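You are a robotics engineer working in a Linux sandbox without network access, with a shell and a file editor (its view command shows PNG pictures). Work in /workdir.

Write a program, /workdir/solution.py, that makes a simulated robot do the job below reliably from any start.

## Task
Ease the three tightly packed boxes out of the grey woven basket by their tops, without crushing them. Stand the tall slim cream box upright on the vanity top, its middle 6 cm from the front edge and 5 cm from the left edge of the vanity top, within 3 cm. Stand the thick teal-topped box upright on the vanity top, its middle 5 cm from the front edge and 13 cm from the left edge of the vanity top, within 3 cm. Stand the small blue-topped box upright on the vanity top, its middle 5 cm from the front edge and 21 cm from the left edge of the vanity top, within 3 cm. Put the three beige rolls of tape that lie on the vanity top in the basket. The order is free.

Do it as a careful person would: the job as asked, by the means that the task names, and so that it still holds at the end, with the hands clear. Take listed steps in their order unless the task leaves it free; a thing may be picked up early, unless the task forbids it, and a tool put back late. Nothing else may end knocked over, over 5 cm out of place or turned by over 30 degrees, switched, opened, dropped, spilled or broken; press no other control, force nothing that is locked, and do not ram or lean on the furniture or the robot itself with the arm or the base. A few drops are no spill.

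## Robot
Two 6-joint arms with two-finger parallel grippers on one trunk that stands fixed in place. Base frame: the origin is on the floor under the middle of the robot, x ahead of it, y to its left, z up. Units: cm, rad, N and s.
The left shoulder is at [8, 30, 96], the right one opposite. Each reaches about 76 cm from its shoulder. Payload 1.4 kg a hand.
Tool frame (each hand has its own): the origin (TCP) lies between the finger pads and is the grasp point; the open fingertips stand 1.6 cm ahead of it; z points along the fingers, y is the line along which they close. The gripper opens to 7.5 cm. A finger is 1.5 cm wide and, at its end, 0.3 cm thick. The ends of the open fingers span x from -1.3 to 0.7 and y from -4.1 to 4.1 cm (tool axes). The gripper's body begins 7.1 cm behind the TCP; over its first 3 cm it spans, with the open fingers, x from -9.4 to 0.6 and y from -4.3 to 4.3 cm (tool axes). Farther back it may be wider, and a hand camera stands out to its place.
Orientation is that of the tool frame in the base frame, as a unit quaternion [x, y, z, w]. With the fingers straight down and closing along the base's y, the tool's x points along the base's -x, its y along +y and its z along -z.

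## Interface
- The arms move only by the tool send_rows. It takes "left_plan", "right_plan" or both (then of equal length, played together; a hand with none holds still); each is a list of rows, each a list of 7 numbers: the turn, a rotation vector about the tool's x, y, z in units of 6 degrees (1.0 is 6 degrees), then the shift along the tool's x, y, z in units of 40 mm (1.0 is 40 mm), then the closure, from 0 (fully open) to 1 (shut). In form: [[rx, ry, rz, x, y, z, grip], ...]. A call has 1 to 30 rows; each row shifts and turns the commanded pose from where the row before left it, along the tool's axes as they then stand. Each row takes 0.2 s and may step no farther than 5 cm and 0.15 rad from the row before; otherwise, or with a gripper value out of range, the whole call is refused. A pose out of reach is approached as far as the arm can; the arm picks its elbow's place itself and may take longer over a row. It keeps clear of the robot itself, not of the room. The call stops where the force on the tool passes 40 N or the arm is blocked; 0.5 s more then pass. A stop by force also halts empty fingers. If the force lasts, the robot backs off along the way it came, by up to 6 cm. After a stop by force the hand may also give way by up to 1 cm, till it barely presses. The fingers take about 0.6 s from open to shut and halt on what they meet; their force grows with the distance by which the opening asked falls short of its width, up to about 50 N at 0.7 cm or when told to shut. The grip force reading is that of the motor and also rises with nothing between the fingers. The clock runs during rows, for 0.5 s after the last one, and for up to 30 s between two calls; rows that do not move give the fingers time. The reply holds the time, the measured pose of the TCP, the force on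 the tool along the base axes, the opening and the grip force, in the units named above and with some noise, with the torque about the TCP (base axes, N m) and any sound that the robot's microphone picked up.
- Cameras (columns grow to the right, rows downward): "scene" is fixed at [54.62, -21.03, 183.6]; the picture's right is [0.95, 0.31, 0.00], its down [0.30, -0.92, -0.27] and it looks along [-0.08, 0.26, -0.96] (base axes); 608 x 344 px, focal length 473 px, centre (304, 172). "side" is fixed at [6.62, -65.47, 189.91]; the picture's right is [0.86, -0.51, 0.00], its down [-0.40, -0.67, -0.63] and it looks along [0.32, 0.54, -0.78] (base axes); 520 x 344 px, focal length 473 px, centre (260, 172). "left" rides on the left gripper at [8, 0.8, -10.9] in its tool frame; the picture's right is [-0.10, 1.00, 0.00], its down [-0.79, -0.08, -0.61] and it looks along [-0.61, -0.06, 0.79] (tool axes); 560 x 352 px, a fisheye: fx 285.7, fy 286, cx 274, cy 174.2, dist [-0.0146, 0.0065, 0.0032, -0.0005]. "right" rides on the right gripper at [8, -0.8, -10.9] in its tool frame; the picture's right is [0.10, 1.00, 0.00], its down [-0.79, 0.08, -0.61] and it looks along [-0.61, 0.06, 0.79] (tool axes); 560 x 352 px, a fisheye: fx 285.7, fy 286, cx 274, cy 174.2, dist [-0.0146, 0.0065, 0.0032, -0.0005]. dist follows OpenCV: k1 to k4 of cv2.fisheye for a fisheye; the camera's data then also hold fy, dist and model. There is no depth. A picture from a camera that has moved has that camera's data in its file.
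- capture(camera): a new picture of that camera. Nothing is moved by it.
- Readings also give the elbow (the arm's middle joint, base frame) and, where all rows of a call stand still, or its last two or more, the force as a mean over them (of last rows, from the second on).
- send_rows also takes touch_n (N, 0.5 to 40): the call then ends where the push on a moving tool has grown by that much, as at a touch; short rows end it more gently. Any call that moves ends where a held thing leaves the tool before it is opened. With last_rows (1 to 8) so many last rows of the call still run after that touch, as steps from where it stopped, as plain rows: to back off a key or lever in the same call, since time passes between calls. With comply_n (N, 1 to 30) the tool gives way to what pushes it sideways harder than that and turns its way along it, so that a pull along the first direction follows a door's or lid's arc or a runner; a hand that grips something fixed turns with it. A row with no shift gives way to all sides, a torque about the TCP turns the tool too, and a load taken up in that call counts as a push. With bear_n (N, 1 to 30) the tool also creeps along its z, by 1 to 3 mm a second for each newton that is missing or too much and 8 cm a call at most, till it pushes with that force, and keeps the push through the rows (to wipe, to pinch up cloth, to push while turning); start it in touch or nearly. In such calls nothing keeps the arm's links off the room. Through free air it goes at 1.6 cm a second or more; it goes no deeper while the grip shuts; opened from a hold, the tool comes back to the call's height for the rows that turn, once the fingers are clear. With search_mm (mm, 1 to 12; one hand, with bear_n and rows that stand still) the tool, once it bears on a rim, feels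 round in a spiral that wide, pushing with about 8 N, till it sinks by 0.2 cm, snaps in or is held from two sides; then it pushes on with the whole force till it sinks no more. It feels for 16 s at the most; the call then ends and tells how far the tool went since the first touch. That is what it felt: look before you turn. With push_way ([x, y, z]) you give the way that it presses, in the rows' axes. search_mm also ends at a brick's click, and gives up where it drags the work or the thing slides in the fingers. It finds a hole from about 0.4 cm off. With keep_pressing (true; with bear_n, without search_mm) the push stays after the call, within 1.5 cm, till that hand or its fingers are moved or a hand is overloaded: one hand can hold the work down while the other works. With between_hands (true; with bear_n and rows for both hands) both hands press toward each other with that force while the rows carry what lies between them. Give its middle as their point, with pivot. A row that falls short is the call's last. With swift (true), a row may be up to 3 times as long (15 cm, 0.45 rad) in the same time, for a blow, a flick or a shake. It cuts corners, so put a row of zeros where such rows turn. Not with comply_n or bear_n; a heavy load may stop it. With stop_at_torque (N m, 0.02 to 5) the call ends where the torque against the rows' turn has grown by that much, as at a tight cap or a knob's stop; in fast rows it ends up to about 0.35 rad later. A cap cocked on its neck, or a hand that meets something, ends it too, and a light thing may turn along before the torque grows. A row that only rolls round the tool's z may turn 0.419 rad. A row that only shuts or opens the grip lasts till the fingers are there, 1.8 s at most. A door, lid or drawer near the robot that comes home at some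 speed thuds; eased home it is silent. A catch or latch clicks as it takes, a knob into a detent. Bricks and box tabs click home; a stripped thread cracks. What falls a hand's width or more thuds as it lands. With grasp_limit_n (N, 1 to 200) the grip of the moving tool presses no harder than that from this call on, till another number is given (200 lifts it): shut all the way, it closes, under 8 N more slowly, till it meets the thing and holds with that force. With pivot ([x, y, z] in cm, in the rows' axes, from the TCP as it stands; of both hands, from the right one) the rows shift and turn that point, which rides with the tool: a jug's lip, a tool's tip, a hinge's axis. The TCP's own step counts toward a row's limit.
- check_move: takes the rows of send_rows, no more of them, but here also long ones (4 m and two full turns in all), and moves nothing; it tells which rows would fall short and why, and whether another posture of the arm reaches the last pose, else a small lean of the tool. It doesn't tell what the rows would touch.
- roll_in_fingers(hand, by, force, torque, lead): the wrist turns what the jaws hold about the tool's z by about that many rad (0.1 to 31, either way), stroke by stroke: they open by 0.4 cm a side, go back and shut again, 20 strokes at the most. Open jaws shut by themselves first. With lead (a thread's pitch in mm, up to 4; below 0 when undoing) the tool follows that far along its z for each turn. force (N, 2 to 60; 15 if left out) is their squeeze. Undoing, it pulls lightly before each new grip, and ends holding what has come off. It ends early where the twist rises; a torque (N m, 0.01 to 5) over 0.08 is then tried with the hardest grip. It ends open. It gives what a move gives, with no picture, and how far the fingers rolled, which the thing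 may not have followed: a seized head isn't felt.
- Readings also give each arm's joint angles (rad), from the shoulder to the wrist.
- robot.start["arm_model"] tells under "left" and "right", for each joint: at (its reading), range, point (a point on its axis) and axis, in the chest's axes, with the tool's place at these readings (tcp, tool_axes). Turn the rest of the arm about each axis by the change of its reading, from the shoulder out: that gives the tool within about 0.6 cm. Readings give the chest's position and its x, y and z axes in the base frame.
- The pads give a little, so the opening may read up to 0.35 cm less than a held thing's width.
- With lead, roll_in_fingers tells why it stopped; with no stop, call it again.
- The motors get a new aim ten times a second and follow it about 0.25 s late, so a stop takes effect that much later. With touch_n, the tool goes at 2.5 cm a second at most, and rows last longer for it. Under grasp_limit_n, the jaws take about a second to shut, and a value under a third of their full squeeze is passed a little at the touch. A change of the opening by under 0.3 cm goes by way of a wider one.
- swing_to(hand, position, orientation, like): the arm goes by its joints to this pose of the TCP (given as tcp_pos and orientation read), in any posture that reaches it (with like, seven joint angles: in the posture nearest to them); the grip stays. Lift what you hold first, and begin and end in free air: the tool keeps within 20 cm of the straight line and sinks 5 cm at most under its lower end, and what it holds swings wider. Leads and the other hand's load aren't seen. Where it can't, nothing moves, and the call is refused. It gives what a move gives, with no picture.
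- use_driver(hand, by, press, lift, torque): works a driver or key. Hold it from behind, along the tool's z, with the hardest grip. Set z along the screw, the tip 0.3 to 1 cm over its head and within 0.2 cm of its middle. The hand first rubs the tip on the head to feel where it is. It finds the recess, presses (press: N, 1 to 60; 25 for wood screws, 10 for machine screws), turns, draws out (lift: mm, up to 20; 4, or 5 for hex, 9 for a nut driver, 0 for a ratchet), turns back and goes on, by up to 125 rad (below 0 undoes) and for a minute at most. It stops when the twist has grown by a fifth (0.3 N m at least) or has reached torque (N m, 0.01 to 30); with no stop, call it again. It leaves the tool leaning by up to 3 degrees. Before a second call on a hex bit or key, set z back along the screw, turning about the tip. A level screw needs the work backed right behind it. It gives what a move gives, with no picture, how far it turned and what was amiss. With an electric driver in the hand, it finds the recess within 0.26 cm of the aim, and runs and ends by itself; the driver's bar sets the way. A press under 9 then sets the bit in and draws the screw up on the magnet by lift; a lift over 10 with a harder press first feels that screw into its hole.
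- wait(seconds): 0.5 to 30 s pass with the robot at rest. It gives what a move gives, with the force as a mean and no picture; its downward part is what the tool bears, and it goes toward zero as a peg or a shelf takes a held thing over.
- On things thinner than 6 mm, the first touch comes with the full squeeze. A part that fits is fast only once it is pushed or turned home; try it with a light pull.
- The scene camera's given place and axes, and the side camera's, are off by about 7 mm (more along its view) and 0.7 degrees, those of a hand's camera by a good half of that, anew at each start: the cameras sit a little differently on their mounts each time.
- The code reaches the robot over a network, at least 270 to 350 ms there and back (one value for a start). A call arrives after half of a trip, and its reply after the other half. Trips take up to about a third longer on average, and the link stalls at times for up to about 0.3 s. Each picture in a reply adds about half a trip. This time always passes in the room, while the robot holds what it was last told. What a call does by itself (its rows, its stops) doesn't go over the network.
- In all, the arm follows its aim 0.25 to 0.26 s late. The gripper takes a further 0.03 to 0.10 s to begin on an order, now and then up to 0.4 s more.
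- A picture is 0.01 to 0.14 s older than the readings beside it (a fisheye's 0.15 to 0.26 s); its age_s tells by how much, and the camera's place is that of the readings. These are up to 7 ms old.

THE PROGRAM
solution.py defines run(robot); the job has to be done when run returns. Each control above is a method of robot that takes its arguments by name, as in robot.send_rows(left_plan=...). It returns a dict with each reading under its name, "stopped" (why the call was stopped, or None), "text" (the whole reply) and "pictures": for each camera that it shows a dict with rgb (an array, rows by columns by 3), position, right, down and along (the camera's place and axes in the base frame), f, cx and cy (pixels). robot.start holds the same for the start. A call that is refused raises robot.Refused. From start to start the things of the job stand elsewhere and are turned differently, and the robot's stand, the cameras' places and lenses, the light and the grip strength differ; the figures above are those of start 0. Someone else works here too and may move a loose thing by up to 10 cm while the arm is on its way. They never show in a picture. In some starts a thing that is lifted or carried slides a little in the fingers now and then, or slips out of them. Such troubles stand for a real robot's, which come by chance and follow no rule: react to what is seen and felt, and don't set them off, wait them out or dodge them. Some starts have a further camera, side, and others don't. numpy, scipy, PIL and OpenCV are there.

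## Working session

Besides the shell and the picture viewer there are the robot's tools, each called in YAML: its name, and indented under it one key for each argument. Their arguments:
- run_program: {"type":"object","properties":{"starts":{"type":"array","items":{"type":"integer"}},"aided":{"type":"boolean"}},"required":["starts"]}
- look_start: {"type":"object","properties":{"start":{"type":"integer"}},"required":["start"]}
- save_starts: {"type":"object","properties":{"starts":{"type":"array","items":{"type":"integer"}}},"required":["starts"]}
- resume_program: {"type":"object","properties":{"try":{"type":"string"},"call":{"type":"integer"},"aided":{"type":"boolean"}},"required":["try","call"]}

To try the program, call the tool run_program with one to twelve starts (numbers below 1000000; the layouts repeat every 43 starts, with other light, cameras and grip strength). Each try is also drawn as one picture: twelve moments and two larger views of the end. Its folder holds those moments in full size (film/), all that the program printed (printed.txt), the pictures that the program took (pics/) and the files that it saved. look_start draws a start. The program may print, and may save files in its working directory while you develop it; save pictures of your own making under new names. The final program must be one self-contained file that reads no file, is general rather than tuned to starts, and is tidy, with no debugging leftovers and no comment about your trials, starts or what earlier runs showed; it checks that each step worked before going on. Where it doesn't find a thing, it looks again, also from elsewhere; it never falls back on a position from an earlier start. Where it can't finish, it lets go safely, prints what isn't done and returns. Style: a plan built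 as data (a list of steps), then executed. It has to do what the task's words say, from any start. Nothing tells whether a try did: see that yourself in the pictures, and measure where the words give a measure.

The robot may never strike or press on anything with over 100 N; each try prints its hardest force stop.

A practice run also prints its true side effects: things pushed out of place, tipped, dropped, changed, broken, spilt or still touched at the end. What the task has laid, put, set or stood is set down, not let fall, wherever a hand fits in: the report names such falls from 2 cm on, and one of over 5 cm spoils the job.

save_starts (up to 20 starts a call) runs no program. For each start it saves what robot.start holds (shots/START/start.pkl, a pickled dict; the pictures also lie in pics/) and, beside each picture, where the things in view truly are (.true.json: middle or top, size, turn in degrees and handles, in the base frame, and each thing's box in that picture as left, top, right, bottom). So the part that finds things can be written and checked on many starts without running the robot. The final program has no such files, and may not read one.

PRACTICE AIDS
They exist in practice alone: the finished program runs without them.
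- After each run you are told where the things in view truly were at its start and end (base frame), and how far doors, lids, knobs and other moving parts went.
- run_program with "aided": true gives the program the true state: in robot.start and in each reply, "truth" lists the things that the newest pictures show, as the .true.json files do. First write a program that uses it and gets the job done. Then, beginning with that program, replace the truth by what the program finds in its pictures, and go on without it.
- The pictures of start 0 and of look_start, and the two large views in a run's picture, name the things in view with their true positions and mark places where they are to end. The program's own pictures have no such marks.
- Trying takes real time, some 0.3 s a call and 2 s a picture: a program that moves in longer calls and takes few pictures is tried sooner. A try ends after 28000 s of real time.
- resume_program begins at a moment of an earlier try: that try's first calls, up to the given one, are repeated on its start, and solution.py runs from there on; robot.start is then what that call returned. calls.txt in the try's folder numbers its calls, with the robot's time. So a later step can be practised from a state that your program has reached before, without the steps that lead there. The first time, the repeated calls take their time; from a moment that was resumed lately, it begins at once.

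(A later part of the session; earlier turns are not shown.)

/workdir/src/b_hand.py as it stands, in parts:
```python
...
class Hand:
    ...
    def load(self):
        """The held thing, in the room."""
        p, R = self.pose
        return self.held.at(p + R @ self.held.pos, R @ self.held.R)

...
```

View /tmp/m.png

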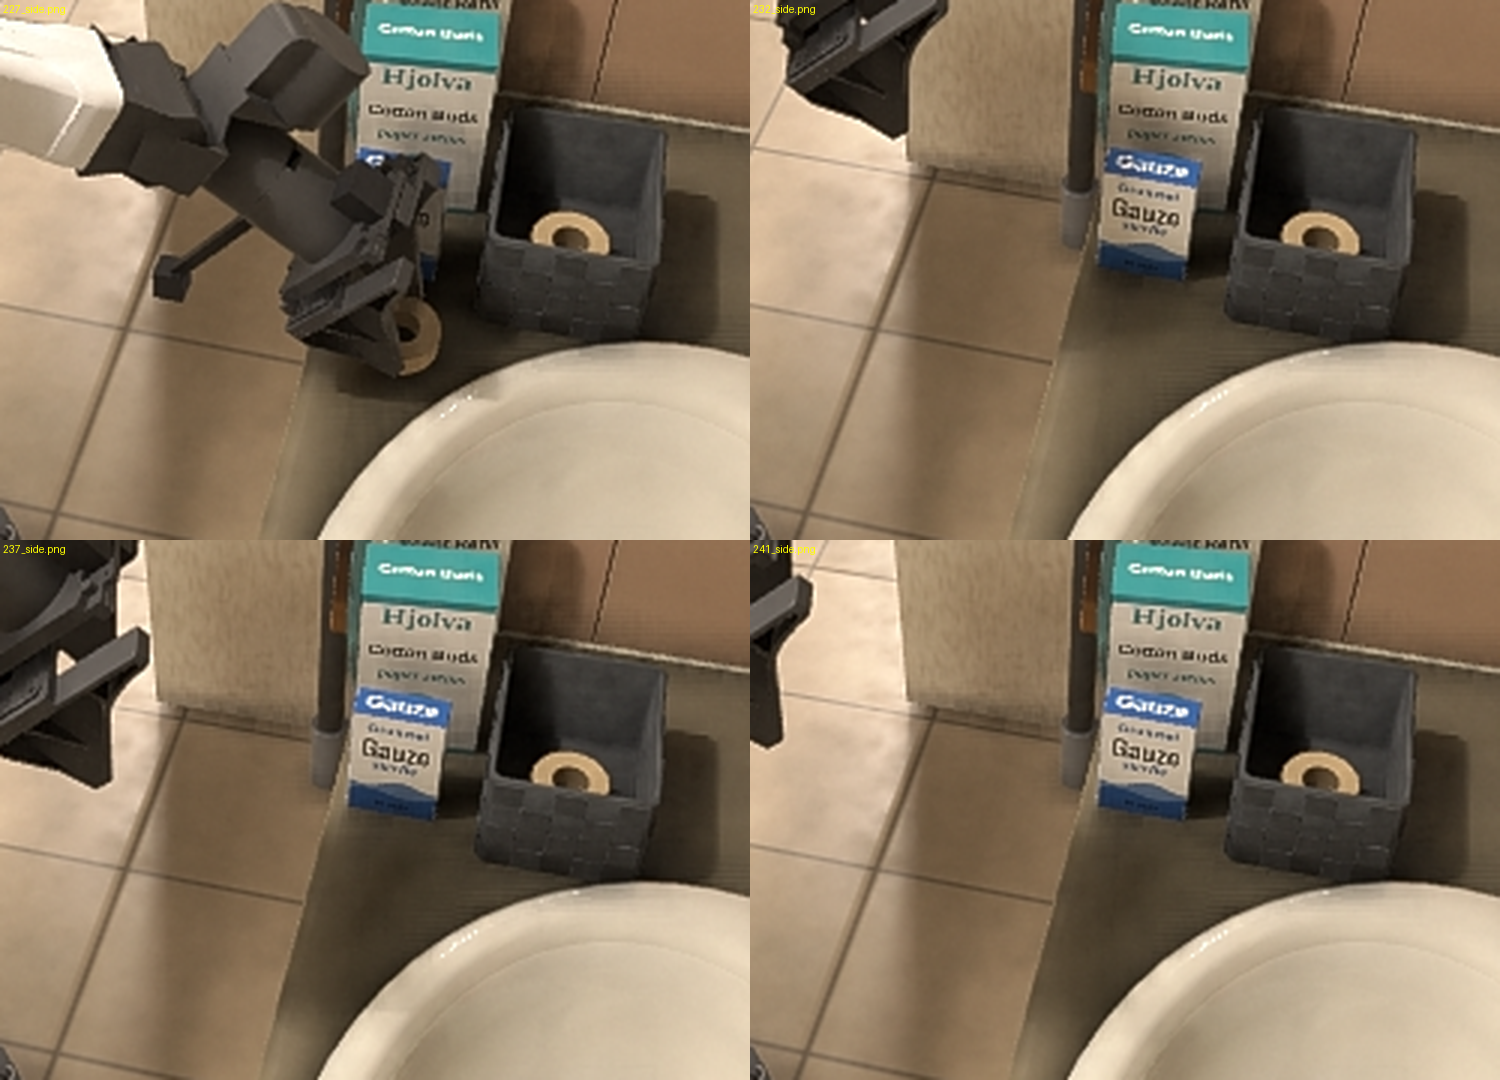

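run_program:
  starts: [1002,1004,1001]
  aided: true

```text
start 1002: the program ran to its end; ended at 316 s after 211 calls; force stops 0; side effects: none; picture: runs/038_start1002/film.png
truly, at the start (base frame, cm): scent refill box middle [68.4, 6.2, 94.5], turned 0.0 degrees; vanity top left end top [66.0, 13.5, 85.0], turned -90.0 degrees; cotton buds box middle [68.4, 10.6, 92.8], turned 0.0 degrees; gauze box middle [68.4, 3.3, 90.3], turned 0.0 degrees; plaster tape roll middle [61.7, -2.5, 85.8], turned -90.0 degrees; woven basket middle [68.4, 7.6, 89.4], turned -90.0 degrees; plaster tape roll middle [55.9, -3.5, 85.8], turned -90.0 degrees; plaster tape roll middle [54.2, -11.1, 85.8], turned -174.0 degrees; hand brush middle [45.2, 53.2, 74.8], turned -90.0 degrees; dustpan middle [48.2, 53.2, 73.6], turned -90.0 degrees; candle glass middle [59.8, 40.8, 111.7], turned -90.0 degrees; hand cream sachet middle [65.0, -60.0, 85.2], turned -90.0 degrees; first aid tin middle [56.2, 51.8, 111.1], turned -90.0 degrees; room spray bottle middle [60.4, 28.3, 117.9], turned -160.0 degrees; squeezed toothpaste tube middle [56.9, -69.0, 85.9], turned -90.0 degrees
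truly, at the end (base frame, cm): scent refill box middle [56.9, 20.7, 94.1], turned 14.0 degrees; vanity top left end top [66.0, 13.5, 85.0], turned -90.0 degrees; cotton buds box middle [56.4, 13.0, 92.4], turned 4.0 degrees; gauze box middle [56.6, 5.3, 89.9], turned 0.0 degrees; plaster tape roll middle [68.7, 7.6, 87.8], turned -71.0 degrees; woven basket middle [68.0, 7.8, 89.4], turned -90.0 degrees; plaster tape roll middle [65.7, 8.7, 86.2], turned 107.0 degrees; plaster tape roll middle [70.5, 7.2, 86.2], turned 154.0 degrees; room spray bottle middle [60.4, 28.3, 117.9], turned -160.0 degrees; spray trigger middle [59.5, 30.8, 123.8], turned to -0.0 degrees (shut 0.0, open 22.0); candle glass middle [59.8, 40.8, 111.7], turned -90.0 degrees; squeezed toothpaste tube middle [56.9, -69.0, 85.9], turned -90.0 degrees; hand cream sachet middle [65.0, -60.0, 85.2], turned -90.0 degrees
truly, parts that move: spray trigger turns from 0 (shut) to 22 (open) degrees: -0 at the start, -0 to -0 on the way, -0 at the end; soap dispenser pump slides from 0 (shut) to 14 (open) mm: -0 at the start, -0 to -0 on the way, -0 at the end; heater stop valve turns from 0 (shut) to 90 (open) degrees: 90 at the start, 90 to 90 on the way, 90 at the end; first aid tin lid turns from 0 (shut) to 100 (open) degrees: -0 at the start, -0 to -0 on the way, -0 at the end; basin tap lever turns from 0 (shut) to 25 (open) degrees: -0 at the start, -0 to -0 on the way, -0 at the end; left vanity door turns from 0 (shut) to 88 (open) degrees: 0 at the start, 0 to 0 on the way, 0 at the end; basin tap heat collar turns from 45 (shut) to -45 (open) degrees: 0 at the start, 0 to 0 on the way, 0 at the end

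start 1004: the program ran to its end; ended at 780 s after 631 calls; force stops 0; side effects: none; picture: runs/038_start1004/film.png
truly, at the start (base frame, cm): scent refill box middle [72.2, 2.2, 94.5], turned 0.0 degrees; vanity top left end top [71.0, 8.5, 85.0], turned -90.0 degrees; cotton buds box middle [72.2, 6.6, 92.8], turned 0.0 degrees; gauze box middle [72.2, -0.7, 90.3], turned 0.0 degrees; plaster tape roll middle [65.5, -6.5, 85.8], turned -90.0 degrees; woven basket middle [72.2, 3.5, 89.4], turned -90.0 degrees; plaster tape roll middle [59.7, -7.5, 85.8], turned -90.0 degrees; plaster tape roll middle [59.7, -13.5, 85.8], turned -90.0 degrees; hand brush middle [50.2, 48.2, 74.8], turned -90.0 degrees; dustpan middle [53.2, 48.2, 73.6], turned -90.0 degrees; candle glass middle [64.8, 35.8, 111.7], turned -90.0 degrees; first aid tin middle [61.2, 46.8, 111.1], turned -90.0 degrees; room spray bottle middle [65.4, 23.3, 117.9], turned -160.0 degrees
truly, at the end (base frame, cm): scent refill box middle [61.6, 15.4, 94.1], turned 14.0 degrees; vanity top left end top [71.0, 8.5, 85.0], turned -90.0 degrees; cotton buds box middle [61.7, 8.1, 92.4], turned 7.0 degrees; gauze box middle [61.5, 0.4, 89.9], turned 1.0 degrees; plaster tape roll middle [65.5, -6.5, 85.8], turned -90.0 degrees; woven basket middle [72.0, 3.7, 89.4], turned -90.0 degrees; plaster tape roll middle [72.6, 5.5, 87.8], turned 19.0 degrees; plaster tape roll middle [65.6, -6.2, 87.4], turned -62.0 degrees; first aid tin middle [61.2, 46.8, 111.1], turned -90.0 degrees; candle glass middle [64.8, 35.8, 111.7], turned -90.0 degrees; first aid tin lid middle [61.2, 46.8, 115.5], turned to -0.0 degrees (shut 0.0, open 100.0); room spray bottle middle [65.4, 23.3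, 117.9], turned -160.0 degrees; spray trigger middle [64.5, 25.8, 123.8], turned to -0.0 degrees (shut 0.0, open 22.0); hand brush middle [50.2, 48.2, 74.8], turned -90.0 degrees
truly, parts that move: spray trigger turns from 0 (shut) to 22 (open) degrees: -0 at the start, -0 to -0 on the way, -0 at the end; soap dispenser pump slides from 0 (shut) to 14 (open) mm: -0 at the start, -0 to -0 on the way, -0 at the end; first aid tin lid turns from 0 (shut) to 100 (open) degrees: -0 at the start, -0 to -0 on the way, -0 at the end; heater stop valve turns from 0 (shut) to 90 (open) degrees: 90 at the start, 90 to 90 on the way, 90 at the end; green purge knob turns from 0 (shut) to 90 (open) degrees: 0 at the start, 0 to 0 on the way, 0 at the end; basin tap lever turns from 0 (shut) to 25 (open) degrees: -0 at the start, -0 to -0 on the way, -0 at the end; left vanity door turns from 0 (shut) to 88 (open) degrees: 0 at the start, 0 to 0 on the way, 0 at the end; basin tap heat collar turns from 45 (shut) to -45 (open) degrees: 0 at the start, 0 to 0 on the way, 0 at the end
stand the blue box 5 cm from the front edge and 21 cm from the left edge: a move was stopped: stopped in row 7 (left hand): the held thing left the tool; the commanded pose is now the measured one
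put roll 1 of 3 in the basket: a move was stopped: stopped in row 15 (right hand): the held thing left the tool; the commanded pose is now the measured one
put roll 2 of 3 in the basket: the roll 1 is not where it should be
put roll 2 of 3 in the basket: there is no roll to be seen that a hand can bring to the basket
put roll 2 of 3 in the basket: there is no roll to be seen that a hand can bring to the basket
put roll 2 of 3 in the basket: there is no roll to be seen that a hand can bring to the basket
put roll 2 of 3 in the basket: there is no roll to be seen that a hand can bring to the basket
put roll 2 of 3 in the basket: there is no roll to be seen that a hand can bring to the basket
not done: put roll 2 of 3 in the basket
not done: put roll 3 of 3 in the basket

start 1001: the program ran to its end; ended at 311 s after 196 calls; force stops 0; side effects: none; picture: runs/038_start1001/film.png
truly, at the start (base frame, cm): scent refill box middle [72.2, 1.2, 94.5], turned 0.0 degrees; vanity top left end top [71.0, 8.5, 85.0], turned -90.0 degrees; cotton buds box middle [72.2, 5.6, 92.8], turned 0.0 degrees; gauze box middle [72.2, -1.7, 90.3], turned 0.0 degrees; plaster tape roll middle [65.5, -7.5, 85.8], turned -90.0 degrees; woven basket middle [72.2, 2.5, 89.4], turned -90.0 degrees; plaster tape roll middle [59.7, -8.5, 85.8], turned -90.0 degrees; plaster tape roll middle [59.0, -16.2, 85.8], turned -180.0 degrees; hand brush middle [50.2, 48.2, 74.8], turned -90.0 degrees; dustpan middle [53.2, 48.2, 73.6], turned -90.0 degrees; candle glass middle [64.8, 35.8, 111.7], turned -90.0 degrees; first aid tin middle [61.2, 46.8, 111.1], turned -90.0 degrees; first aid tin lid middle [61.2, 46.8, 115.5], turned to -0.0 degrees (shut 0.0, open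 100.0); room spray bottle middle [65.4, 23.3, 117.9], turned -160.0 degrees
truly, at the end (base frame, cm): scent refill box middle [61.8, 14.9, 94.1], turned 13.0 degrees; vanity top left end top [71.0, 8.5, 85.0], turned -90.0 degrees; cotton buds box middle [61.3, 7.7, 92.4], turned 4.0 degrees; gauze box middle [61.2, -0.1, 89.9], turned 1.0 degrees; plaster tape roll middle [73.6, 0.4, 87.8], turned -74.0 degrees; woven basket middle [71.8, 2.7, 89.4], turned -90.0 degrees; plaster tape roll middle [74.1, 6.0, 86.2], turned -16.0 degrees; plaster tape roll middle [72.3, 0.9, 86.2], turned -158.0 degrees; room spray bottle middle [65.4, 23.3, 117.9], turned -160.0 degrees; first aid tin middle [61.2, 46.8, 111.1], turned -90.0 degrees; candle glass middle [64.8, 35.8, 111.7], turned -90.0 degrees; first aid tin lid middle [61.2, 46.8, 115.5], turned to -0.0 degrees (shut 0.0, open 100.0); spray trigger middle [64.5, 25.8, 123.8], turned to -0.0 degrees (shut 0.0, open 22.0); hand brush middle [50.2, 48.2, 74.8], turned -90.0 degrees; toothpaste box middle [63.4, 56.4, 113.0], turned -87.0 degrees
truly, parts that move: first aid tin lid turns from 0 (shut) to 100 (open) degrees: -0 at the start, -0 to -0 on the way, -0 at the end; spray trigger turns from 0 (shut) to 22 (open) degrees: -0 at the start, -0 to -0 on the way, -0 at the end; soap dispenser pump slides from 0 (shut) to 14 (open) mm: -0 at the start, -0 to -0 on the way, -0 at the end; heater stop valve turns from 0 (shut) to 90 (open) degrees: 90 at the start, 90 to 90 on the way, 90 at the end; green purge knob turns from 0 (shut) to 90 (open) degrees: 0 at the start, 0 to 0 on the way, 0 at the end; basin tap lever turns from 0 (shut) to 25 (open) degrees: -0 at the start, -0 to -0 on the way, -0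 at the end; left vanity door turns from 0 (shut) to 88 (open) degrees: 0 at the start, 0 to 0 on the way, 0 at the end
```

```bash
cd /workdir; cut -c1-170 runs/038_start1004/log.txt | awk '/== stow_roll/{f=1} f' | head -150
```

```text
== stow_roll t520
  look#194 fixed  bt:0.63 r1:0.76 r2:0.72 r3:0.72 cm:0.55 tl:0.71 be:0.59
  plan_drop left [-2.8 -1.8 101.0] az 0 tilt 78
  plan_roll left roll 1 [65.4 -6.8 85.8] -0.17 [ 5 75]
  plan_roll left roll 3 [59.6 -7.8 85.8] -0.12 [-25  75]
  plan_roll left roll 2 [59.5 -13.9 85.8] 0.05 [-60  60]
  plan_drop right [-2.6 -2.2 95.3] az 25 tilt 74
  plan_roll right roll 1 [65.4 -6.8 85.8] 0.35 [10 65]
  plan_roll right roll 3 [59.6 -7.8 85.8] 0.43 [45 40]
  plan_roll right roll 2 [59.5 -13.9 85.8] 0.69 [40 75]
== use right t520
    find_mount right [7.96 -0.66 -10.36]
  look#195 t545 at [45.7 -5.9 106.9] err [-0.3 -0.2 0.1] [-0.0 0.1 -0.6]  bt:0.32 r1:0.63 r2:0.67 r3:0.70 cm:0.75 tl:0.74 be:0.73
  plan_roll right roll 2 [59.6 -13.8 85.8] 0.66 [40 75]
  look#196 fixed  bt:0.63 r1:0.76 r2:0.67 r3:0.73 cm:0.54 tl:0.73 be:0.60
  look#197 t554 at [56.0 -16.8 92.9] err [-0.5 -0.5 0.1] [0.3 0.1 -0.1]  bt:0.51 r1:0.56 r2:0.56 r3:0.59 cm:0.69 tl:0.65 be:0.61
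  look#198 t558 at [57.9 -15.7 89.0] err [-0.4 -0.6 0.1] [0.3 -0.0 -0.2]  bt:0.55 r2:0.54 r3:0.49 cm:0.69 tl:0.62 be:0.67
  look#199 t560 at [58.6 -14.7 86.4] err [-0.4 -0.7 0.1] [0.2 0.0 -0.3]  r2:0.57 r3:0.34 cm:0.69 tl:0.61 be:0.58
  take roll 2 gap 5.12
  plan_drop right [-2.7 -2.3 95.3] az 25 tilt 74
    route slow 2.3s 3
   STOP 571.9 stopped in row 15 (right hand): the held thing left the tool; the commanded pose is now the measured one
   TROUBLE in move a move was stopped: stopped in row 15 (right hand): the held thing left the tool; the commanded pose is now the measured one
   TROUBLE in stow_roll a move was stopped: stopped in row 15 (right hand): the held thing left the tool; the commanded pose is now the measured one
== recover t572
== overview t575
      ~basket [72.0, 3.7, 89.4] -90.0 0
      ~roll [65.6, -6.2, 87.4] 180
  look#201 fixed  bt:0.62 r1:0.70 r3:0.66 cm:0.54 tl:0.72 be:0.60
  look#201 fixed  bt:0.34 r1:0.34 r3:0.64 cm:0.67 tl:0.64
  look#202 t582 at [45.7 -5.8 107.2] err [-0.3 -0.2 0.1] [0.1 0.2 -0.3]  bt:0.37 r1:0.12 r3:0.70 cm:0.75 tl:0.75 be:0.73
  look#204 fixed  bt:0.62 r1:0.74 r3:0.72 cm:0.55 tl:0.74 be:0.60
  look#204 fixed  bt:0.43 r1:0.36 r3:0.67 cm:0.70 tl:0.68 be:0.66
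  look#205 t588 at [45.5 -14.3 107.4] err [-0.4 -0.2 0.2] [0.2 0.0 -0.2]  bt:0.34 r1:0.12 r3:0.59 cm:0.76 tl:0.77 be:0.72
  look#207 fixed  bt:0.63 r1:0.74 r3:0.69 cm:0.54 tl:0.73 be:0.60
  look#207 fixed  bt:0.43 r1:0.37 r3:0.62 cm:0.69 tl:0.69 be:0.67
== stow_roll t588
  look#208 fixed  bt:0.64 r1:0.73 r3:0.69 cm:0.56 tl:0.72 be:0.60
  plan_drop left [-2.8 -0.7 101.0] az 5 tilt 78
  plan_roll left roll 3 [59.6 -7.8 85.8] 1.05 [ 0 60]
  plan_roll left roll 1 [65.5 -6.8 85.8] -1.01 [ 0 75]
  plan_drop right [-2.7 -2.7 95.3] az 20 tilt 74
  plan_roll right roll 3 [59.6 -7.8 85.8] 1.15 [15 50]
  plan_roll right roll 1 [65.5 -6.8 85.8] -0.76 [50 55]
== use right t588
  plan_roll right roll 3 [59.6 -7.8 85.8] 1.15 [15 50]
  look#209 fixed  bt:0.65 r1:0.72 r3:0.70 cm:0.54 tl:0.75 be:0.59
  look#210 t600 at [56.5 -8.9 93.8] err [-0.3 -0.5 -0.1] [0.1 0.1 -0.1]  bt:0.31 r1:0.16 r3:0.61 cm:0.80 tl:0.81 be:0.71
  look#211 t604 at [57.7 -8.3 89.8] err [-0.4 -0.5 -0.1] [0.1 -0.1 -0.0]  bt:0.42 r1:0.02 r3:0.60 cm:0.81 tl:0.81 be:0.70
  look#212 t608 at [59.0 -8.1 87.0] err [-0.3 -0.6 -0.1] [0.1 -0.0 -0.1]  bt:0.42 r1:0.14 r3:0.58 cm:0.80 tl:0.83 be:0.70
  take roll 3 gap 4.92
  plan_drop right [-2.5 -2.2 95.3] az 25 tilt 74
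    route slow 1.8s 3
      ~roll [70.9, 1.8, 96.7] 24
    load depth 2.1 tilt -22 off[-0.2 0.2 0.3] 0.1s
  look#213 t620 at [70.0 1.0 97.7] err [-0.1 -0.7 -0.4] [-0.1 0.1 0.3]  bt:0.61 tl:0.69 be:0.72
  look#214 fixed  bt:0.53 cm:0.54 tl:0.73
  plan_drop right [-2.5 -2.3 95.3] az 25 tilt 74
== overview t633
      ~roll [72.6, 5.5, 87.8] 90
  look#216 fixed  bt:0.52[0.5 0.1] cm:0.55 tl:0.71
  look#216 fixed  bt:0.36 r1:0.34 cm:0.61
  look#217 t640 at [45.9 -5.5 107.5] err [-0.2 -0.2 0.1] [-0.1 0.2 -0.1]  bt:0.35 r1:0.09 cm:0.74 tl:0.73 be:0.72
  look#219 fixed  bt:0.64 r1:0.74 cm:0.54 tl:0.71 be:0.59
  look#219 fixed  bt:0.43 r1:0.36 cm:0.70 tl:0.68 be:0.65
  look#220 t647 at [46.1 -14.4 107.4] err [-0.4 -0.1 0.2] [0.2 -0.0 -0.2]  bt:0.36 r1:0.15 cm:0.76 tl:0.76 be:0.73
  look#222 fixed  bt:0.64 r1:0.73 cm:0.54 tl:0.74 be:0.59
  look#222 fixed  bt:0.44 r1:0.37 cm:0.70 tl:0.69 be:0.67
    beige 0.0
    beige 7.3
    beige 8.1
== stow_roll t647
  look#223 fixed  bt:0.64 r1:0.73 cm:0.56 tl:0.75 be:0.60
  plan_drop left [-2.8 -0.7 101.0] az 5 tilt 78
  plan_roll left roll 1 [65.5 -6.8 85.8] -1.03 [-5 70]
  plan_drop right [-2.7 -2.7 95.3] az 20 tilt 74
  plan_roll right roll 1 [65.5 -6.8 85.8] -0.76 [50 55]
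== use right t647
  plan_roll right roll 1 [65.5 -6.8 85.8] -0.76 [50 55]
  look#224 fixed  bt:0.63 r1:0.70 cm:0.54 tl:0.73 be:0.60
  look#225 t657 at [63.3 -9.7 94.0] err [-0.3 -0.5 -0.0] [0.0 0.0 -0.4]  bt:0.42 r1:0.23 cm:0.69 tl:0.74 be:0.74
   TROUBLE in close_in the roll 1 is not where it should be
   TROUBLE in stow_roll the roll 1 is not where it should be
== recover t657
== overview t661
  look#227 fixed  bt:0.64 r1:0.72 cm:0.54 tl:0.74 be:0.59
  look#227 fixed  bt:0.47 cm:0.69 tl:0.72
  look#228 t668 at [46.0 -5.6 106.8] err [-0.2 -0.2 0.1] [-0.0 0.1 -0.1]  bt:0.37 r1:0.12 cm:0.76 tl:0.74 be:0.73
  look#230 fixed  bt:0.64 r1:0.74 cm:0.55 tl:0.74 be:0.60
  look#230 fixed  bt:0.44 r1:0.36 cm:0.70 tl:0.68 be:0.66
  look#231 t674 at [45.9 -14.4 107.2] err [-0.4 -0.1 0.2] [0.2 -0.0 -0.1]  bt:0.34 r1:0.15 cm:0.76 tl:0.76 be:0.73
  look#233 fixed  bt:0.64 r1:0.73 cm:0.55 tl:0.74 be:0.60
  look#233 fixed  bt:0.43 r1:0.38 cm:0.69 tl:0.69 be:0.67
== stow_roll t674
  look#234 fixed  bt:0.63 r1:0.73 cm:0.56 tl:0.75 be:0.60
  plan_drop left [-2.8 -0.7 101.0] az 5 tilt 78
  plan_roll left roll 1 [65.5 -6.8 85.8] -1.01 [ 0 75]
  plan_drop right [-2.7 -2.7 95.3] az 20 tilt 74
  plan_roll right roll 1 [65.5 -6.8 85.8] -0.95 [25 55]
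   TROUBLE in stow_roll there is no roll to be seen that a hand can bring to the basket
== recover t674
== overview t681
  look#236 fixed  bt:0.66 r1:0.74 cm:0.54 tl:0.73 be:0.60
  look#236 fixed  bt:0.43 r1:0.35 cm:0.69 tl:0.69 be:0.66
  look#237 t686 at [45.9 -5.7 106.8] err [-0.2 -0.3 0.1] [0.1 0.2 -0.2]  bt:0.35 r1:0.12 cm:0.77 tl:0.74 be:0.72
  look#239 fixed  bt:0.64 r1:0.74 cm:0.56 tl:0.72 be:0.60
  look#239 fixed  bt:0.44 r1:0.36 cm:0.70 tl:0.68 be:0.65
  look#240 t693 at [45.9 -14.3 107.0] err [-0.4 -0.1 0.2] [0.1 0.0 -0.1]  bt:0.35 r1:0.13 cm:0.76 tl:0.77 be:0.73
  look#242 fixed  bt:0.64 r1:0.73 cm:0.54 tl:0.73 be:0.60
  look#242 fixed  bt:0.43 r1:0.38 cm:0.70 tl:0.69 be:0.67
== stow_roll t693
  look#243 fixed  bt:0.63 r1:0.73 cm:0.55 tl:0.74 be:0.60
  plan_drop left [-2.8 -0.7 101.0] az 5 tilt 78
  plan_roll left roll 1 [65.5 -6.8 85.8] -1.04 [-5 70]
  plan_drop right [-2.7 -2.7 95.3] az 20 tilt 74
  plan_roll right roll 1 [65.5 -6.8 85.8] -0.95 [25 55]
   TROUBLE in stow_roll there is no roll to be seen that a hand can bring to the basket
== recover t693
== overview t699
  look#245 fixed  bt:0.64 r1:0.74 cm:0.54 tl:0.75 be:0.60
  look#245 fixed  bt:0.43 r1:0.36 cm:0.69 tl:0.69 be:0.66
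  look#246 t704 at [45.8 -5.6 106.8] err [-0.2 -0.3 0.1] [0.0 0.1 -0.1]  bt:0.35 r1:0.12 cm:0.77 tl:0.75 be:0.73
  look#248 fixed  bt:0.63 r1:0.74 cm:0.54 tl:0.72 be:0.60
  look#248 fixed  bt:0.44 r1:0.35 cm:0.70 tl:0.68 be:0.66
  look#249 t710 at [45.9 -14.4 107.0] err [-0.4 -0.1 0.2] [0.2 -0.0 -0.1]  bt:0.35 r1:0.10 cm:0.77 tl:0.76 be:0.74
  look#251 fixed  bt:0.64 r1:0.73 cm:0.54 tl:0.73 be:0.60
  look#251 fixed  bt:0.44 r1:0.38 cm:0.69 tl:0.69 be:0.67
== stow_roll t710
  look#252 fixed  bt:0.63 r1:0.74 cm:0.55 tl:0.74 be:0.60
  plan_drop left [-2.8 -0.7 101.0] az 5 tilt 78
  plan_roll left roll 1 [65.5 -6.8 85.8] -1.04 [-5 70]
  plan_drop right [-2.7 -2.7 95.3] az 20 tilt 74
  plan_roll right roll 1 [65.5 -6.8 85.8] -0.95 [25 55]
   TROUBLE in stow_roll there is no roll to be seen that a hand can bring to the basket
== recover t710
== overview t717
  look#254 fixed  bt:0.63 r1:0.74 cm:0.54 tl:0.75 be:0.60
  look#254 fixed  bt:0.43 r1:0.36 cm:0.69 tl:0.69 be:0.67
  look#255 t722 at [45.9 -5.7 106.9] err [-0.2 -0.3 0.1] [0.1 0.1 -0.1]  bt:0.38 r1:0.14 cm:0.77 tl:0.75 be:0.73
  look#257 fixed  bt:0.64 r1:0.74 cm:0.55 tl:0.72 be:0.60
  look#257 fixed  bt:0.44 r1:0.36 cm:0.70 tl:0.68 be:0.65
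  look#258 t728 at [45.8 -14.4 107.1] err [-0.4 -0.2 0.2] [0.1 0.0 -0.1]  bt:0.34 r1:0.14 cm:0.77 tl:0.76 be:0.73
  look#260 fixed  bt:0.66 r1:0.74 cm:0.54 tl:0.73 be:0.60
  look#260 fixed  bt:0.43 r1:0.38 cm:0.69 tl:0.69 be:0.67
== stow_roll t728
  look#261 fixed  bt:0.63 r1:0.73 cm:0.55 tl:0.74 be:0.60
  plan_drop left [-2.8 -0.7 101.0] az 5 tilt 78
  plan_roll left roll 1 [65.5 -6.8 85.8] -1.05 [-5 70]
  plan_drop right [-2.7 -2.7 95.3] az 20 tilt 74
  plan_roll right roll 1 [65.5 -6.8 85.8] -0.95 [25 55]
```

```bash
cd /workdir && cut -c1-170 runs/038_start1002/log.txt | awk '/== stow_roll/{f++} f>=3' | head -60; for r in 038_start1002 038_start1004 038_start1001; do grep -c send_rows runs/$r/calls.txt; done
```

```text
== stow_roll t245
  look#70 fixed  bt:0.53 r3:0.70 cm:0.78 tl:0.79 be:0.72
  plan_drop left [-2.6 -2.1 94.9] az 20 tilt 70
  plan_roll left roll 3 [61.6 -1.4 85.8] -0.3 [-5 60]
  plan_drop right [-1.7 -1.7 95.0] az 30 tilt 74
  plan_roll right roll 3 [61.6 -1.4 85.8] -0.3 [-5 60]
== use left t245
  plan_roll left roll 3 [61.6 -1.4 85.8] -0.3 [-5 60]
  look#71 fixed  bt:0.52 cm:0.78 tl:0.80 be:0.72
  look#72 t254 at [57.8 -1.2 93.7] err [0.1 1.6 -0.9] [1.3 1.5 -2.2]  bt:0.45 r3:0.64 tl:0.73 be:0.67
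  look#73 t257 at [59.7 -1.3 89.4] err [0.2 1.6 -0.8] [1.0 1.7 -2.1]  bt:0.43 r3:0.60 tl:0.58 be:0.68
  look#74 t262 at [60.6 -1.5 87.1] err [0.2 1.6 -0.7] [0.9 1.9 -2.2]  bt:0.52 r3:0.62 be:0.69
  look#75 t267 at [60.6 -1.5 87.1] err [0.1 1.6 -0.7] [0.9 1.8 -2.2]  bt:0.51 r3:0.64 be:0.70
  look#76 t272 at [60.6 -1.5 87.2] err [0.1 1.6 -0.7] [0.9 1.9 -2.2]  bt:0.49 r3:0.66 be:0.70
  look#77 t276 at [60.6 -1.6 87.1] err [0.1 1.6 -0.7] [0.9 1.8 -2.1]  bt:0.51 r3:0.62 be:0.69
  take roll 3 gap 5.07
    move [59.8 -1.7 91.0] left [-0.41 -0.18 1.79] gap 5.07 {'speed': 1.0}
  plan_drop left [0.5 -2.9 95.4] az 20 tilt 82
    move [68.5 6.0 97.5] left [-0.49 -0.50 1.23] gap 5.07 {'speed': 1.6}
      ~roll [70.0, 5.7, 95.2] 21
    load depth 1.8 tilt -20 off[0.2 0.2 0.1] 0.0s
  look#78 t289 at [69.3 6.3 96.2] err [0.7 1.2 -0.9] [1.4 1.8 -2.4]  bt:0.26 be:0.72
  look#79 fixed  bt:0.40 cm:0.79 tl:0.80
  plan_drop left [-0.2 -1.1 94.5] az 25 tilt 74
== overview t299
      ~roll [68.7, 7.6, 87.8] 0
  look#81 fixed  bt:0.36 cm:0.78 tl:0.78
  look#81 fixed  bt:0.53 cm:0.65 be:0.51
  look#82 t309 at [41.0 5.9 107.1] err [0.1 1.7 -0.4] [0.3 2.3 -1.6]  bt:0.44 cm:0.68 tl:0.77 be:0.80
  look#84 fixed  bt:0.54 cm:0.78 tl:0.79 be:0.72
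  look#84 fixed  bt:0.55 cm:0.67 tl:0.69 be:0.72
    beige 0.0
    beige 20.7
    beige 11.9
== overview t309
  look#86 fixed  bt:0.55 cm:0.78 tl:0.79 be:0.72
  look#86 fixed  bt:0.54 cm:0.67 tl:0.72 be:0.74
  look#87 t314 at [40.8 5.9 106.6] err [0.0 1.8 -0.4] [0.3 2.3 -1.4]  bt:0.44 cm:0.69 tl:0.78 be:0.80
  look#89 fixed  bt:0.55 cm:0.78 tl:0.79 be:0.74
  look#89 fixed  bt:0.52 cm:0.67 tl:0.72 be:0.74
end t 314.3
121
168
107
```

```bash
cd /workdir && cut -c1-190 runs/038_start1004/log.txt | awk '/== stow_roll/{exit} 1' | grep -v "fixed" | head -120; head -12 runs/038_start1002/log.txt | grep survey
```

```text
    seek_basket 0.59
    seek roll 1 0.84 [65.4 -6.9 85.8] 0
    seek roll 2 0.81 [59.4 -14.1 85.8] 0
    seek roll 3 0.81 [59.4 -7.9 85.8] 0
    find_mount left [8.45 0.87 -11.69]
  look#4 t11 at [47.2 0.5 103.6] err [-0.5 -0.1 -0.2] [2.5 0.6 -2.1]  tl:0.54 cm:0.68 be:0.60 bt:0.52 r1:0.65 r2:0.67 r3:0.66
    bring_in_line 0.81
    bring_in_line 0.67
    seek_vanity 0.68
  survey shift [-0.1 -0.3 0.0] F,L off [-0.1 0.3] ['scene', 'side'] [] 5s
== stand_box cream t11
== use left t11
  plan_box ((90, -1.9, 2.0), 42) 0.2s
  look#12 t27 at [64.0 2.0 107.0] err [-0.1 -0.1 -0.3] [4.0 0.5 -1.9]  tl:0.52 cm:0.58
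  look#16 t37 at [66.7 1.9 104.2] err [-0.0 -0.1 -0.4] [4.2 0.6 -1.8]  tl:0.71 cm:0.62
  look#20 t48 at [68.9 1.9 102.1] err [0.0 -0.1 -0.5] [4.4 0.4 -1.8]  tl:0.75 cm:0.69 be:0.52 bt:0.56
  look#24 t60 at [68.9 2.1 102.6] err [0.0 -0.1 -0.5] [4.4 0.5 -1.9]  tl:0.75 cm:0.69 be:0.54 bt:0.53
  look#28 t68 at [68.8 2.0 102.4] err [0.1 0.1 -0.4] [4.4 0.5 -1.7]  tl:0.75 cm:0.70 be:0.48 bt:0.56
  take cream gap 2.92
      ~cream [72.0, 2.3, 99.1] 0.0 2
    load depth 2.2 tilt 1 off[0.3 -0.1 0.3] 0.1s
  look#32 t82 at [68.7 1.9 107.1] err [0.0 -0.0 -0.6] [4.2 0.5 -1.8]  tl:0.57
      ~cream [72.0, 2.3, 104.8] 0.0 1
    load depth 2.1 tilt 1 off[0.3 -0.1 -0.0] 0.1s
  look#36 t92 at [68.7 2.1 112.5] err [0.0 -0.0 -0.6] [4.2 0.5 -1.8] 
      ~cream [72.1, 2.2, 107.1] 0.0 1
    load depth 2.1 tilt 0 off[0.3 -0.1 -0.0] 0.1s
  look#40 t101 at [68.7 2.0 114.9] err [0.0 -0.0 -0.6] [4.2 0.5 -1.8] 
      ~cream [60.9, 1.6, 107.0] 0.0 1
    load depth 2.2 tilt 0 off[0.3 -0.1 0.2] 0.1s
  look#44 t112 at [57.5 1.3 114.9] err [-0.0 -0.1 -0.4] [4.1 0.5 -1.9] 
      ~cream [61.2, 15.6, 96.6] 14.0 2
    load depth 2.2 tilt 1 off[0.6 0.2 0.0] 0.0s
  look#48 t125 at [58.1 14.8 104.4] err [-0.1 0.0 -0.3] [4.0 0.6 -2.2]  tl:0.64 be:0.64 bt:0.39
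      ~cream [61.3, 15.9, 94.8] 15.0 2
    load depth 2.2 tilt 1 off[0.4 -0.0 0.1] 0.1s
  look#53 t135 at [58.4 15.0 102.5] err [0.1 0.3 -0.3] [3.9 0.6 -1.9]  tl:0.64 be:0.58 bt:0.51
      ~cream [61.5, 15.5, 94.1] 14.0 1
    load depth 2.3 tilt -1 off[0.6 0.3 0.2] 0.1s
  look#57 t147 at [58.3 14.8 101.9] err [0.1 0.3 -0.3] [4.0 0.6 -1.8]  tl:0.65 be:0.56 bt:0.52
  look#61 t158 at [54.5 13.9 105.9] err [0.1 0.3 -0.4] [4.0 0.6 -1.9]  tl:0.48 be:0.58 cm:0.41[0.5 0.2]
== stand_box teal t158
== use left t158
  plan_box ((87, 0.5, 4.0), 42) 0.5s
  look#67 t173 at [65.8 6.4 102.1] err [-0.1 -0.1 -0.4] [4.1 -0.0 -2.0]  tl:0.72 be:0.59 bt:0.51 cm:0.66
  look#71 t184 at [69.2 6.4 99.0] err [0.0 -0.2 -0.4] [4.1 0.2 -2.0]  tl:0.60 be:0.54 bt:0.70 cm:0.61
  look#75 t195 at [71.3 6.2 96.9] err [0.0 -0.2 -0.4] [4.2 0.4 -2.1]  tl:0.52 bt:0.67 cm:0.68
  take teal gap 5.29
    move [71.3 6.3 102.7] left [0.15 -0.07 1.78] gap 5.29 {'speed': 0.8}
      ~teal [71.9, 6.8, 95.0] 0.0 1
    load depth 3.0 tilt 2 off[0.3 -0.2 0.3] 0.1s
  look#79 t208 at [71.2 6.4 100.8] err [0.0 -0.1 -0.6] [4.2 0.5 -1.9]  be:0.75[0.5 -0.4] bt:0.62 cm:0.72
    move [71.3 6.3 106.3] left [-0.05 -0.01 1.31] gap 5.29 {'speed': 0.8}
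      ~teal [72.2, 6.7, 99.4] 0.0 1
    load depth 2.9 tilt 1 off[0.2 -0.1 0.2] 0.1s
  look#83 t218 at [71.4 6.3 105.2] err [0.1 0.0 -0.5] [4.0 0.6 -1.8]  be:0.65 cm:0.67
      ~teal [72.2, 6.6, 104.7] 0.0 2
    load depth 2.8 tilt 1 off[0.3 -0.1 0.1] 0.1s
  look#87 t228 at [71.3 6.3 110.4] err [0.1 -0.1 -0.4] [4.2 0.5 -1.9]  cm:0.48
      ~teal [60.9, 5.9, 104.6] 0.0 1
    load depth 2.9 tilt 1 off[0.2 -0.0 0.2] 0.1s
  look#91 t239 at [59.8 5.7 110.4] err [-0.2 0.1 -0.4] [3.9 -0.1 -1.8]  cm:0.59
      ~teal [61.0, 8.2, 94.9] 6.0 1
    load depth 2.9 tilt 1 off[0.4 0.2 0.2] 0.1s
  look#95 t250 at [60.2 8.0 100.6] err [-0.1 -0.0 -0.4] [4.4 0.4 -2.3]  be:0.39[0.5 -0.3] bt:0.35 cm:0.67
      ~teal [61.3, 8.2, 93.0] 6.0 2
    load depth 2.8 tilt 0 off[0.2 0.1 0.1] 0.1s
  look#100 t260 at [60.5 8.1 98.6] err [0.0 0.0 -0.4] [4.1 0.6 -2.1]  be:0.35 bt:0.49 r1:0.48 cm:0.67
      ~teal [61.5, 8.2, 92.6] 6.0 2
    load depth 2.8 tilt -1 off[0.2 0.0 0.1] 0.1s
  look#104 t272 at [60.6 8.0 98.2] err [0.1 0.1 -0.4] [4.1 0.6 -1.7]  be:0.41 bt:0.54 r1:0.55 cm:0.68
      ~teal [61.7, 8.1, 92.4] 7.0 0
  look#108 t284 at [56.9 7.7 102.1] err [0.1 0.2 -0.2] [4.3 0.8 -1.8]  be:0.47 bt:0.51 cm:0.55 tl:0.70
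== stand_box blue t284
== use left t284
  plan_box ((87, -0.7, 1.1), 42) 0.4s
  look#114 t301 at [64.4 -1.0 99.4] err [-0.1 -0.2 -0.5] [4.4 0.1 -1.7]  be:0.37 bt:0.71 cm:0.38 tl:0.72
  look#118 t311 at [67.9 -0.9 97.0] err [-0.1 -0.2 -0.6] [4.5 0.1 -1.9]  be:0.48 bt:0.62 tl:0.76
  look#122 t322 at [69.8 -1.1 94.6] err [-0.3 -0.3 -1.0] [4.6 -0.1 -1.8]  bt:0.71 r1:0.69 tl:0.74
  look#126 t334 at [70.4 -1.0 95.4] err [-0.1 -0.2 -0.6] [4.4 0.3 -1.9]  bt:0.21 r1:0.73 tl:0.75
  look#130 t344 at [70.0 -0.9 94.6] err [-0.2 -0.1 -1.0] [4.5 0.0 -1.7]  bt:0.71 r1:0.66 tl:0.74
  look#134 t356 at [70.1 -1.2 95.1] err [-0.1 -0.1 -1.0] [4.5 0.3 -1.7]  bt:0.72 r1:0.33 tl:0.76
  take blue gap 2.31
   STOP 369.6 stopped in row 7 (left hand): the held thing left the tool; the commanded pose is now the measured one
   TROUBLE in move a move was stopped: stopped in row 7 (left hand): the held thing left the tool; the commanded pose is now the measured one
   TROUBLE in stand_box a move was stopped: stopped in row 7 (left hand): the held thing left the tool; the commanded pose is now the measured one
== recover t370
== overview t373
      ~blue [70.8, -0.5, 90.3] -6.0 0
    seek blue 0.68 [70.9 -0.8 89.9] -9
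  look#140 t380 at [46.0 0.1 106.1] err [-0.4 0.0 -0.1] [2.4 0.6 -2.9]  bt:0.38 r1:0.65 r2:0.65 r3:0.64 cm:0.68 tl:0.79 be:0.62
== stand_box blue t380
== use left t380
  plan_box ((81, 1.5, 1.1), 62) 0.6s
  look#148 t398 at [67.5 -0.4 102.1] err [-0.0 -0.2 -0.4] [4.1 0.2 -2.1]  bt:0.62 tl:0.65 be:0.55
  look#152 t408 at [69.4 -0.6 97.7] err [-0.1 -0.2 -0.6] [4.3 0.3 -2.1]  bt:0.57 tl:0.70 be:0.38
  look#156 t418 at [71.1 -0.7 95.3] err [0.2 0.0 -0.5] [4.1 0.3 -2.0]  bt:0.48 r1:0.68 tl:0.63 be:0.54
  look#160 t430 at [71.0 -1.0 95.0] err [0.1 -0.2 -0.6] [4.2 0.2 -2.0]  bt:0.48 r1:0.72 tl:0.70 be:0.58
  take blue gap 2.34
      ~blue [70.7, -0.6, 95.9] -6.0 1
    load depth 1.3 tilt 0 off[0.5 -0.1 0.1] 0.0s
  look#164 t444 at [70.9 -1.0 100.7] err [-0.1 -0.3 -0.7] [4.1 0.1 -1.9]  bt:0.68 tl:0.74
      ~blue [70.7, -0.5, 101.2] -6.0 1
    load depth 1.2 tilt -0 off[0.2 -0.3 -0.1] 0.0s
  look#168 t454 at [70.9 -1.0 105.9] err [0.0 -0.2 -0.5] [4.3 -0.0 -1.9]  tl:0.69
      ~blue [69.5, -0.5, 102.4] -6.0 2
    load depth 1.3 tilt 1 off[0.3 -0.3 0.2] 0.1s
  look#172 t463 at [69.6 -1.0 107.2] err [-0.0 -0.1 -0.6] [4.2 0.3 -1.9]  tl:0.53
      ~blue [62.3, -1.2, 102.8] -6.0 2
    load depth 1.3 tilt 1 off[0.1 -0.2 -0.0] 0.1s
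  look#176 t473 at [62.2 -1.7 107.5] err [-0.2 -0.1 -0.5] [4.1 0.2 -1.6]  cm:0.67 tl:0.64
      ~blue [61.2, 0.5, 93.1] 0.0 0
    load depth 1.2 tilt 0 off[0.3 0.0 -0.0] 0.1s
  look#180 t484 at [61.5 0.4 98.0] err [-0.0 -0.0 -0.3] [4.1 0.3 -2.0]  bt:0.49 cm:0.76 tl:0.77
      ~blue [61.4, 0.6, 90.9] 1.0 0
    load depth 1.2 tilt 0 off[0.2 -0.1 0.1] 0.1s
  look#185 t494 at [61.5 0.4 95.5] err [0.1 0.1 -0.4] [4.1 0.3 -1.7]  bt:0.48 r1:0.65 r2:0.57 r3:0.75 cm:0.77 tl:0.78
      ~blue [61.5, 0.4, 90.0] 0.0 1
    load depth 1.2 tilt -1 off[0.1 -0.1 0.0] 0.1s
  look#189 t509 at [61.6 0.2 94.7] err [0.1 0.1 -0.4] [4.1 0.3 -1.6]  bt:0.54 r1:0.64 r2:0.60 r3:0.72 cm:0.77 tl:0.77
  survey shift [0.0 1.0 0.0] F,L off [-0.1 0.3] ['scene', 'side'] [] 5s
```

```bash
cd /workdir && python - <<'E'
import pickle,numpy as np
np.set_printoptions(precision=2,suppress=True,linewidth=170)
M=pickle.load(open('runs/038_start1002/moves.pkl','rb'))
for m in M[-32:-3]: print(m['side'],m['held'],m['k'],m['left'],np.degrees(m['sag']),np.degrees(m['goal']-m['end']))
E
ls -ld --time-style=full-iso runs/037* runs/038*
```

```text
left roll 1 {'speed': 1.6} [ 0.05 -0.12 -0.03] [ 0.22  0.25 -0.82  0.1   0.53  0.14] [ 0.1   0.29 -0.34 -0.07  0.16 -0.04]
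left roll 1 {'speed': 1.0} [ 0.07  0.02 -0.08] [ 0.2   0.33 -0.93  0.17  0.49  0.16] [-0.08  0.25 -0.36  0.24 -0.12  0.07]
left roll 1 {'speed': 0.7} [ 0.    0.07 -0.02] [ 0.18  0.35 -1.02  0.32  0.48  0.21] [-0.07  0.08 -0.3   0.52 -0.05  0.14]
left None {'speed': 1.0} [ 0.01 -0.02  0.22] [ 0.17  0.39 -1.28  0.59  0.46  0.24] [-0.01  0.14 -0.86  0.88 -0.06  0.13]
left None {'speed': 1.6} [ 0.02 -0.05 -0.36] [ 0.16  0.46 -1.16  0.52  0.41  0.23] [-0.03  0.23  0.39 -0.23 -0.16 -0.03]
left None {'speed': 1.6} [-0.1   0.03  0.07] [ 0.17  0.38 -1.07  0.52  0.41  0.28] [ 0.03 -0.28  0.31 -0.01  0.01  0.16]
left None {'speed': 1.0} [-0.09  0.06  0.07] [ 0.14  0.28 -1.01  0.62  0.27  0.27] [-0.11 -0.33  0.2   0.35 -0.48 -0.03]
left None {'speed': 1.0} [ 0.12  0.07 -0.3 ] [ 0.09  0.39 -0.99  0.47  0.23  0.3 ] [-0.15  0.37  0.07 -0.51 -0.11  0.08]
left None {'speed': 1.0} [ 0.13  0.08 -0.27] [ 0.05  0.48 -0.91  0.23  0.22  0.3 ] [-0.15  0.3   0.26 -0.79 -0.05 -0.  ]
left None {'speed': 1.0} [ 0.13  0.08 -0.28] [ 0.    0.56 -0.82 -0.02  0.18  0.26] [-0.16  0.29  0.3  -0.85 -0.12 -0.12]
left None {'speed': 1.0} [ 0.12  0.06 -0.27] [-0.05  0.66 -0.79 -0.18  0.14  0.33] [-0.16  0.32  0.1  -0.51 -0.16  0.22]
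left None {'speed': 1.0} [ 0.16  0.04 -0.37] [-0.09  0.79 -0.72 -0.47  0.08  0.34] [-0.16  0.44  0.24 -0.99 -0.17  0.03]
left None {'speed': 1.0} [ 0.15  0.06 -0.35] [-0.15  0.91 -0.62 -0.78  0.03  0.35] [-0.17  0.38  0.32 -1.01 -0.18  0.02]
left None {'speed': 1.0} [ 0.15  0.06 -0.35] [-0.2   1.02 -0.53 -1.08 -0.02  0.35] [-0.17  0.38  0.32 -1.01 -0.18  0.02]
left None {'speed': 1.0} [ 0.14  0.06 -0.32] [-0.25  1.12 -0.43 -1.37 -0.08  0.36] [-0.16  0.33  0.33 -0.97 -0.18  0.03]
left None {'speed': 1.0} [ 0.18  0.05 -0.37] [-0.3   1.27 -0.42 -1.58 -0.15  0.35] [-0.19  0.5   0.03 -0.72 -0.24 -0.05]
left None {'speed': 1.0} [ 0.15  0.06 -0.38] [-0.36  1.44 -0.51 -1.61 -0.18  0.51] [-0.18  0.57 -0.31 -0.1  -0.09  0.54]
left None {'speed': 1.0} [ 0.16  0.05 -0.39] [-0.4   1.61 -0.53 -1.72 -0.17  0.56] [-0.14  0.56 -0.06 -0.6   0.01  0.17]
left None {'speed': 1.0} [ 0.14  0.02 -0.38] [-0.45  1.7  -0.34 -1.72 -0.25  0.56] [-0.16  0.32  0.63 -1.46 -0.26  0.02]
left None {'speed': 1.0} [ 0.16  0.09 -0.38] [-0.49  1.72 -0.19 -1.72 -0.22  0.6 ] [-0.13  0.39  0.49 -1.32  0.12  0.14]
left None {'speed': 1.0} [ 0.16  0.05 -0.35] [-0.55  1.72 -0.11 -1.72 -0.31  0.63] [-0.21  0.38  0.28 -0.96 -0.32  0.1 ]
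left None {'speed': 1.0} [ 0.17  0.1  -0.35] [-0.61  1.72 -0.12 -1.72 -0.37  0.66] [-0.22  0.47 -0.04 -0.48 -0.2   0.1 ]
left None {'speed': 1.0} [ 0.17  0.11 -0.38] [-0.68  1.72 -0.12 -1.72 -0.43  0.69] [-0.23  0.48  0.01 -0.55 -0.2   0.09]
left roll 3 {'speed': 1.0} [-0.41 -0.18  1.79] [-0.53  1.13 -0.22 -1.17 -0.3   0.48] [ 0.51 -1.95 -0.32  1.84  0.44 -0.7 ]
left roll 3 {'speed': 1.6} [-0.49 -0.5   1.23] [-0.31  0.83 -0.47 -0.62 -0.07  0.38] [ 0.72 -1.   -0.84  1.84  0.75 -0.34]
left roll 3 {'speed': 1.0} [-0.39 -0.21  0.49] [-0.18  0.75 -0.72 -0.1   0.06  0.29] [ 0.43 -0.28 -0.84  1.71  0.46 -0.29]
left roll 3 {'speed': 1.0} [-0.08 -0.21  0.39] [-0.13  0.67 -0.78 -0.07  0.07  0.29] [ 0.19 -0.25 -0.21  0.12  0.01 -0.01]
left roll 3 {'speed': 1.0} [-0.09 -0.09  0.  ] [-0.08  0.68 -0.8  -0.03  0.12  0.26] [ 0.14  0.02 -0.04  0.11  0.19 -0.09]
left roll 3 {'speed': 0.7} [-0.1  -0.12  0.49] [-0.04  0.48 -0.62 -0.21  0.15  0.14] [ 0.16 -0.68  0.58 -0.58  0.08 -0.41]
drwxr-xr-x 4 agent agent 4096 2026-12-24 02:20:05.619391094 +0000 runs/037_start1001
drwxr-xr-x 4 agent agent 4096 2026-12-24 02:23:56.240182586 +0000 runs/037_start1002
drwxr-xr-x 4 agent agent 4096 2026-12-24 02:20:55.602456106 +0000 runs/037_start1003
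drwxr-xr-x 4 agent agent 4096 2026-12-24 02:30:28.928196938 +0000 runs/037_start1004
drwxr-xr-x 4 agent agent 4096 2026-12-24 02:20:55.075504325 +0000 runs/037_start1005
drwxr-xr-x 4 agent agent 4096 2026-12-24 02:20:55.647024208 +0000 runs/037_start1006
drwxr-xr-x 4 agent agent 4096 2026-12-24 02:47:17.648233806 +0000 runs/038_start1001
drwxr-xr-x 4 agent agent 4096 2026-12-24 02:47:36.524234496 +0000 runs/038_start1002
drwxr-xr-x 4 agent agent 4096 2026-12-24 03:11:24.696286695 +0000 runs/038_start1004
```

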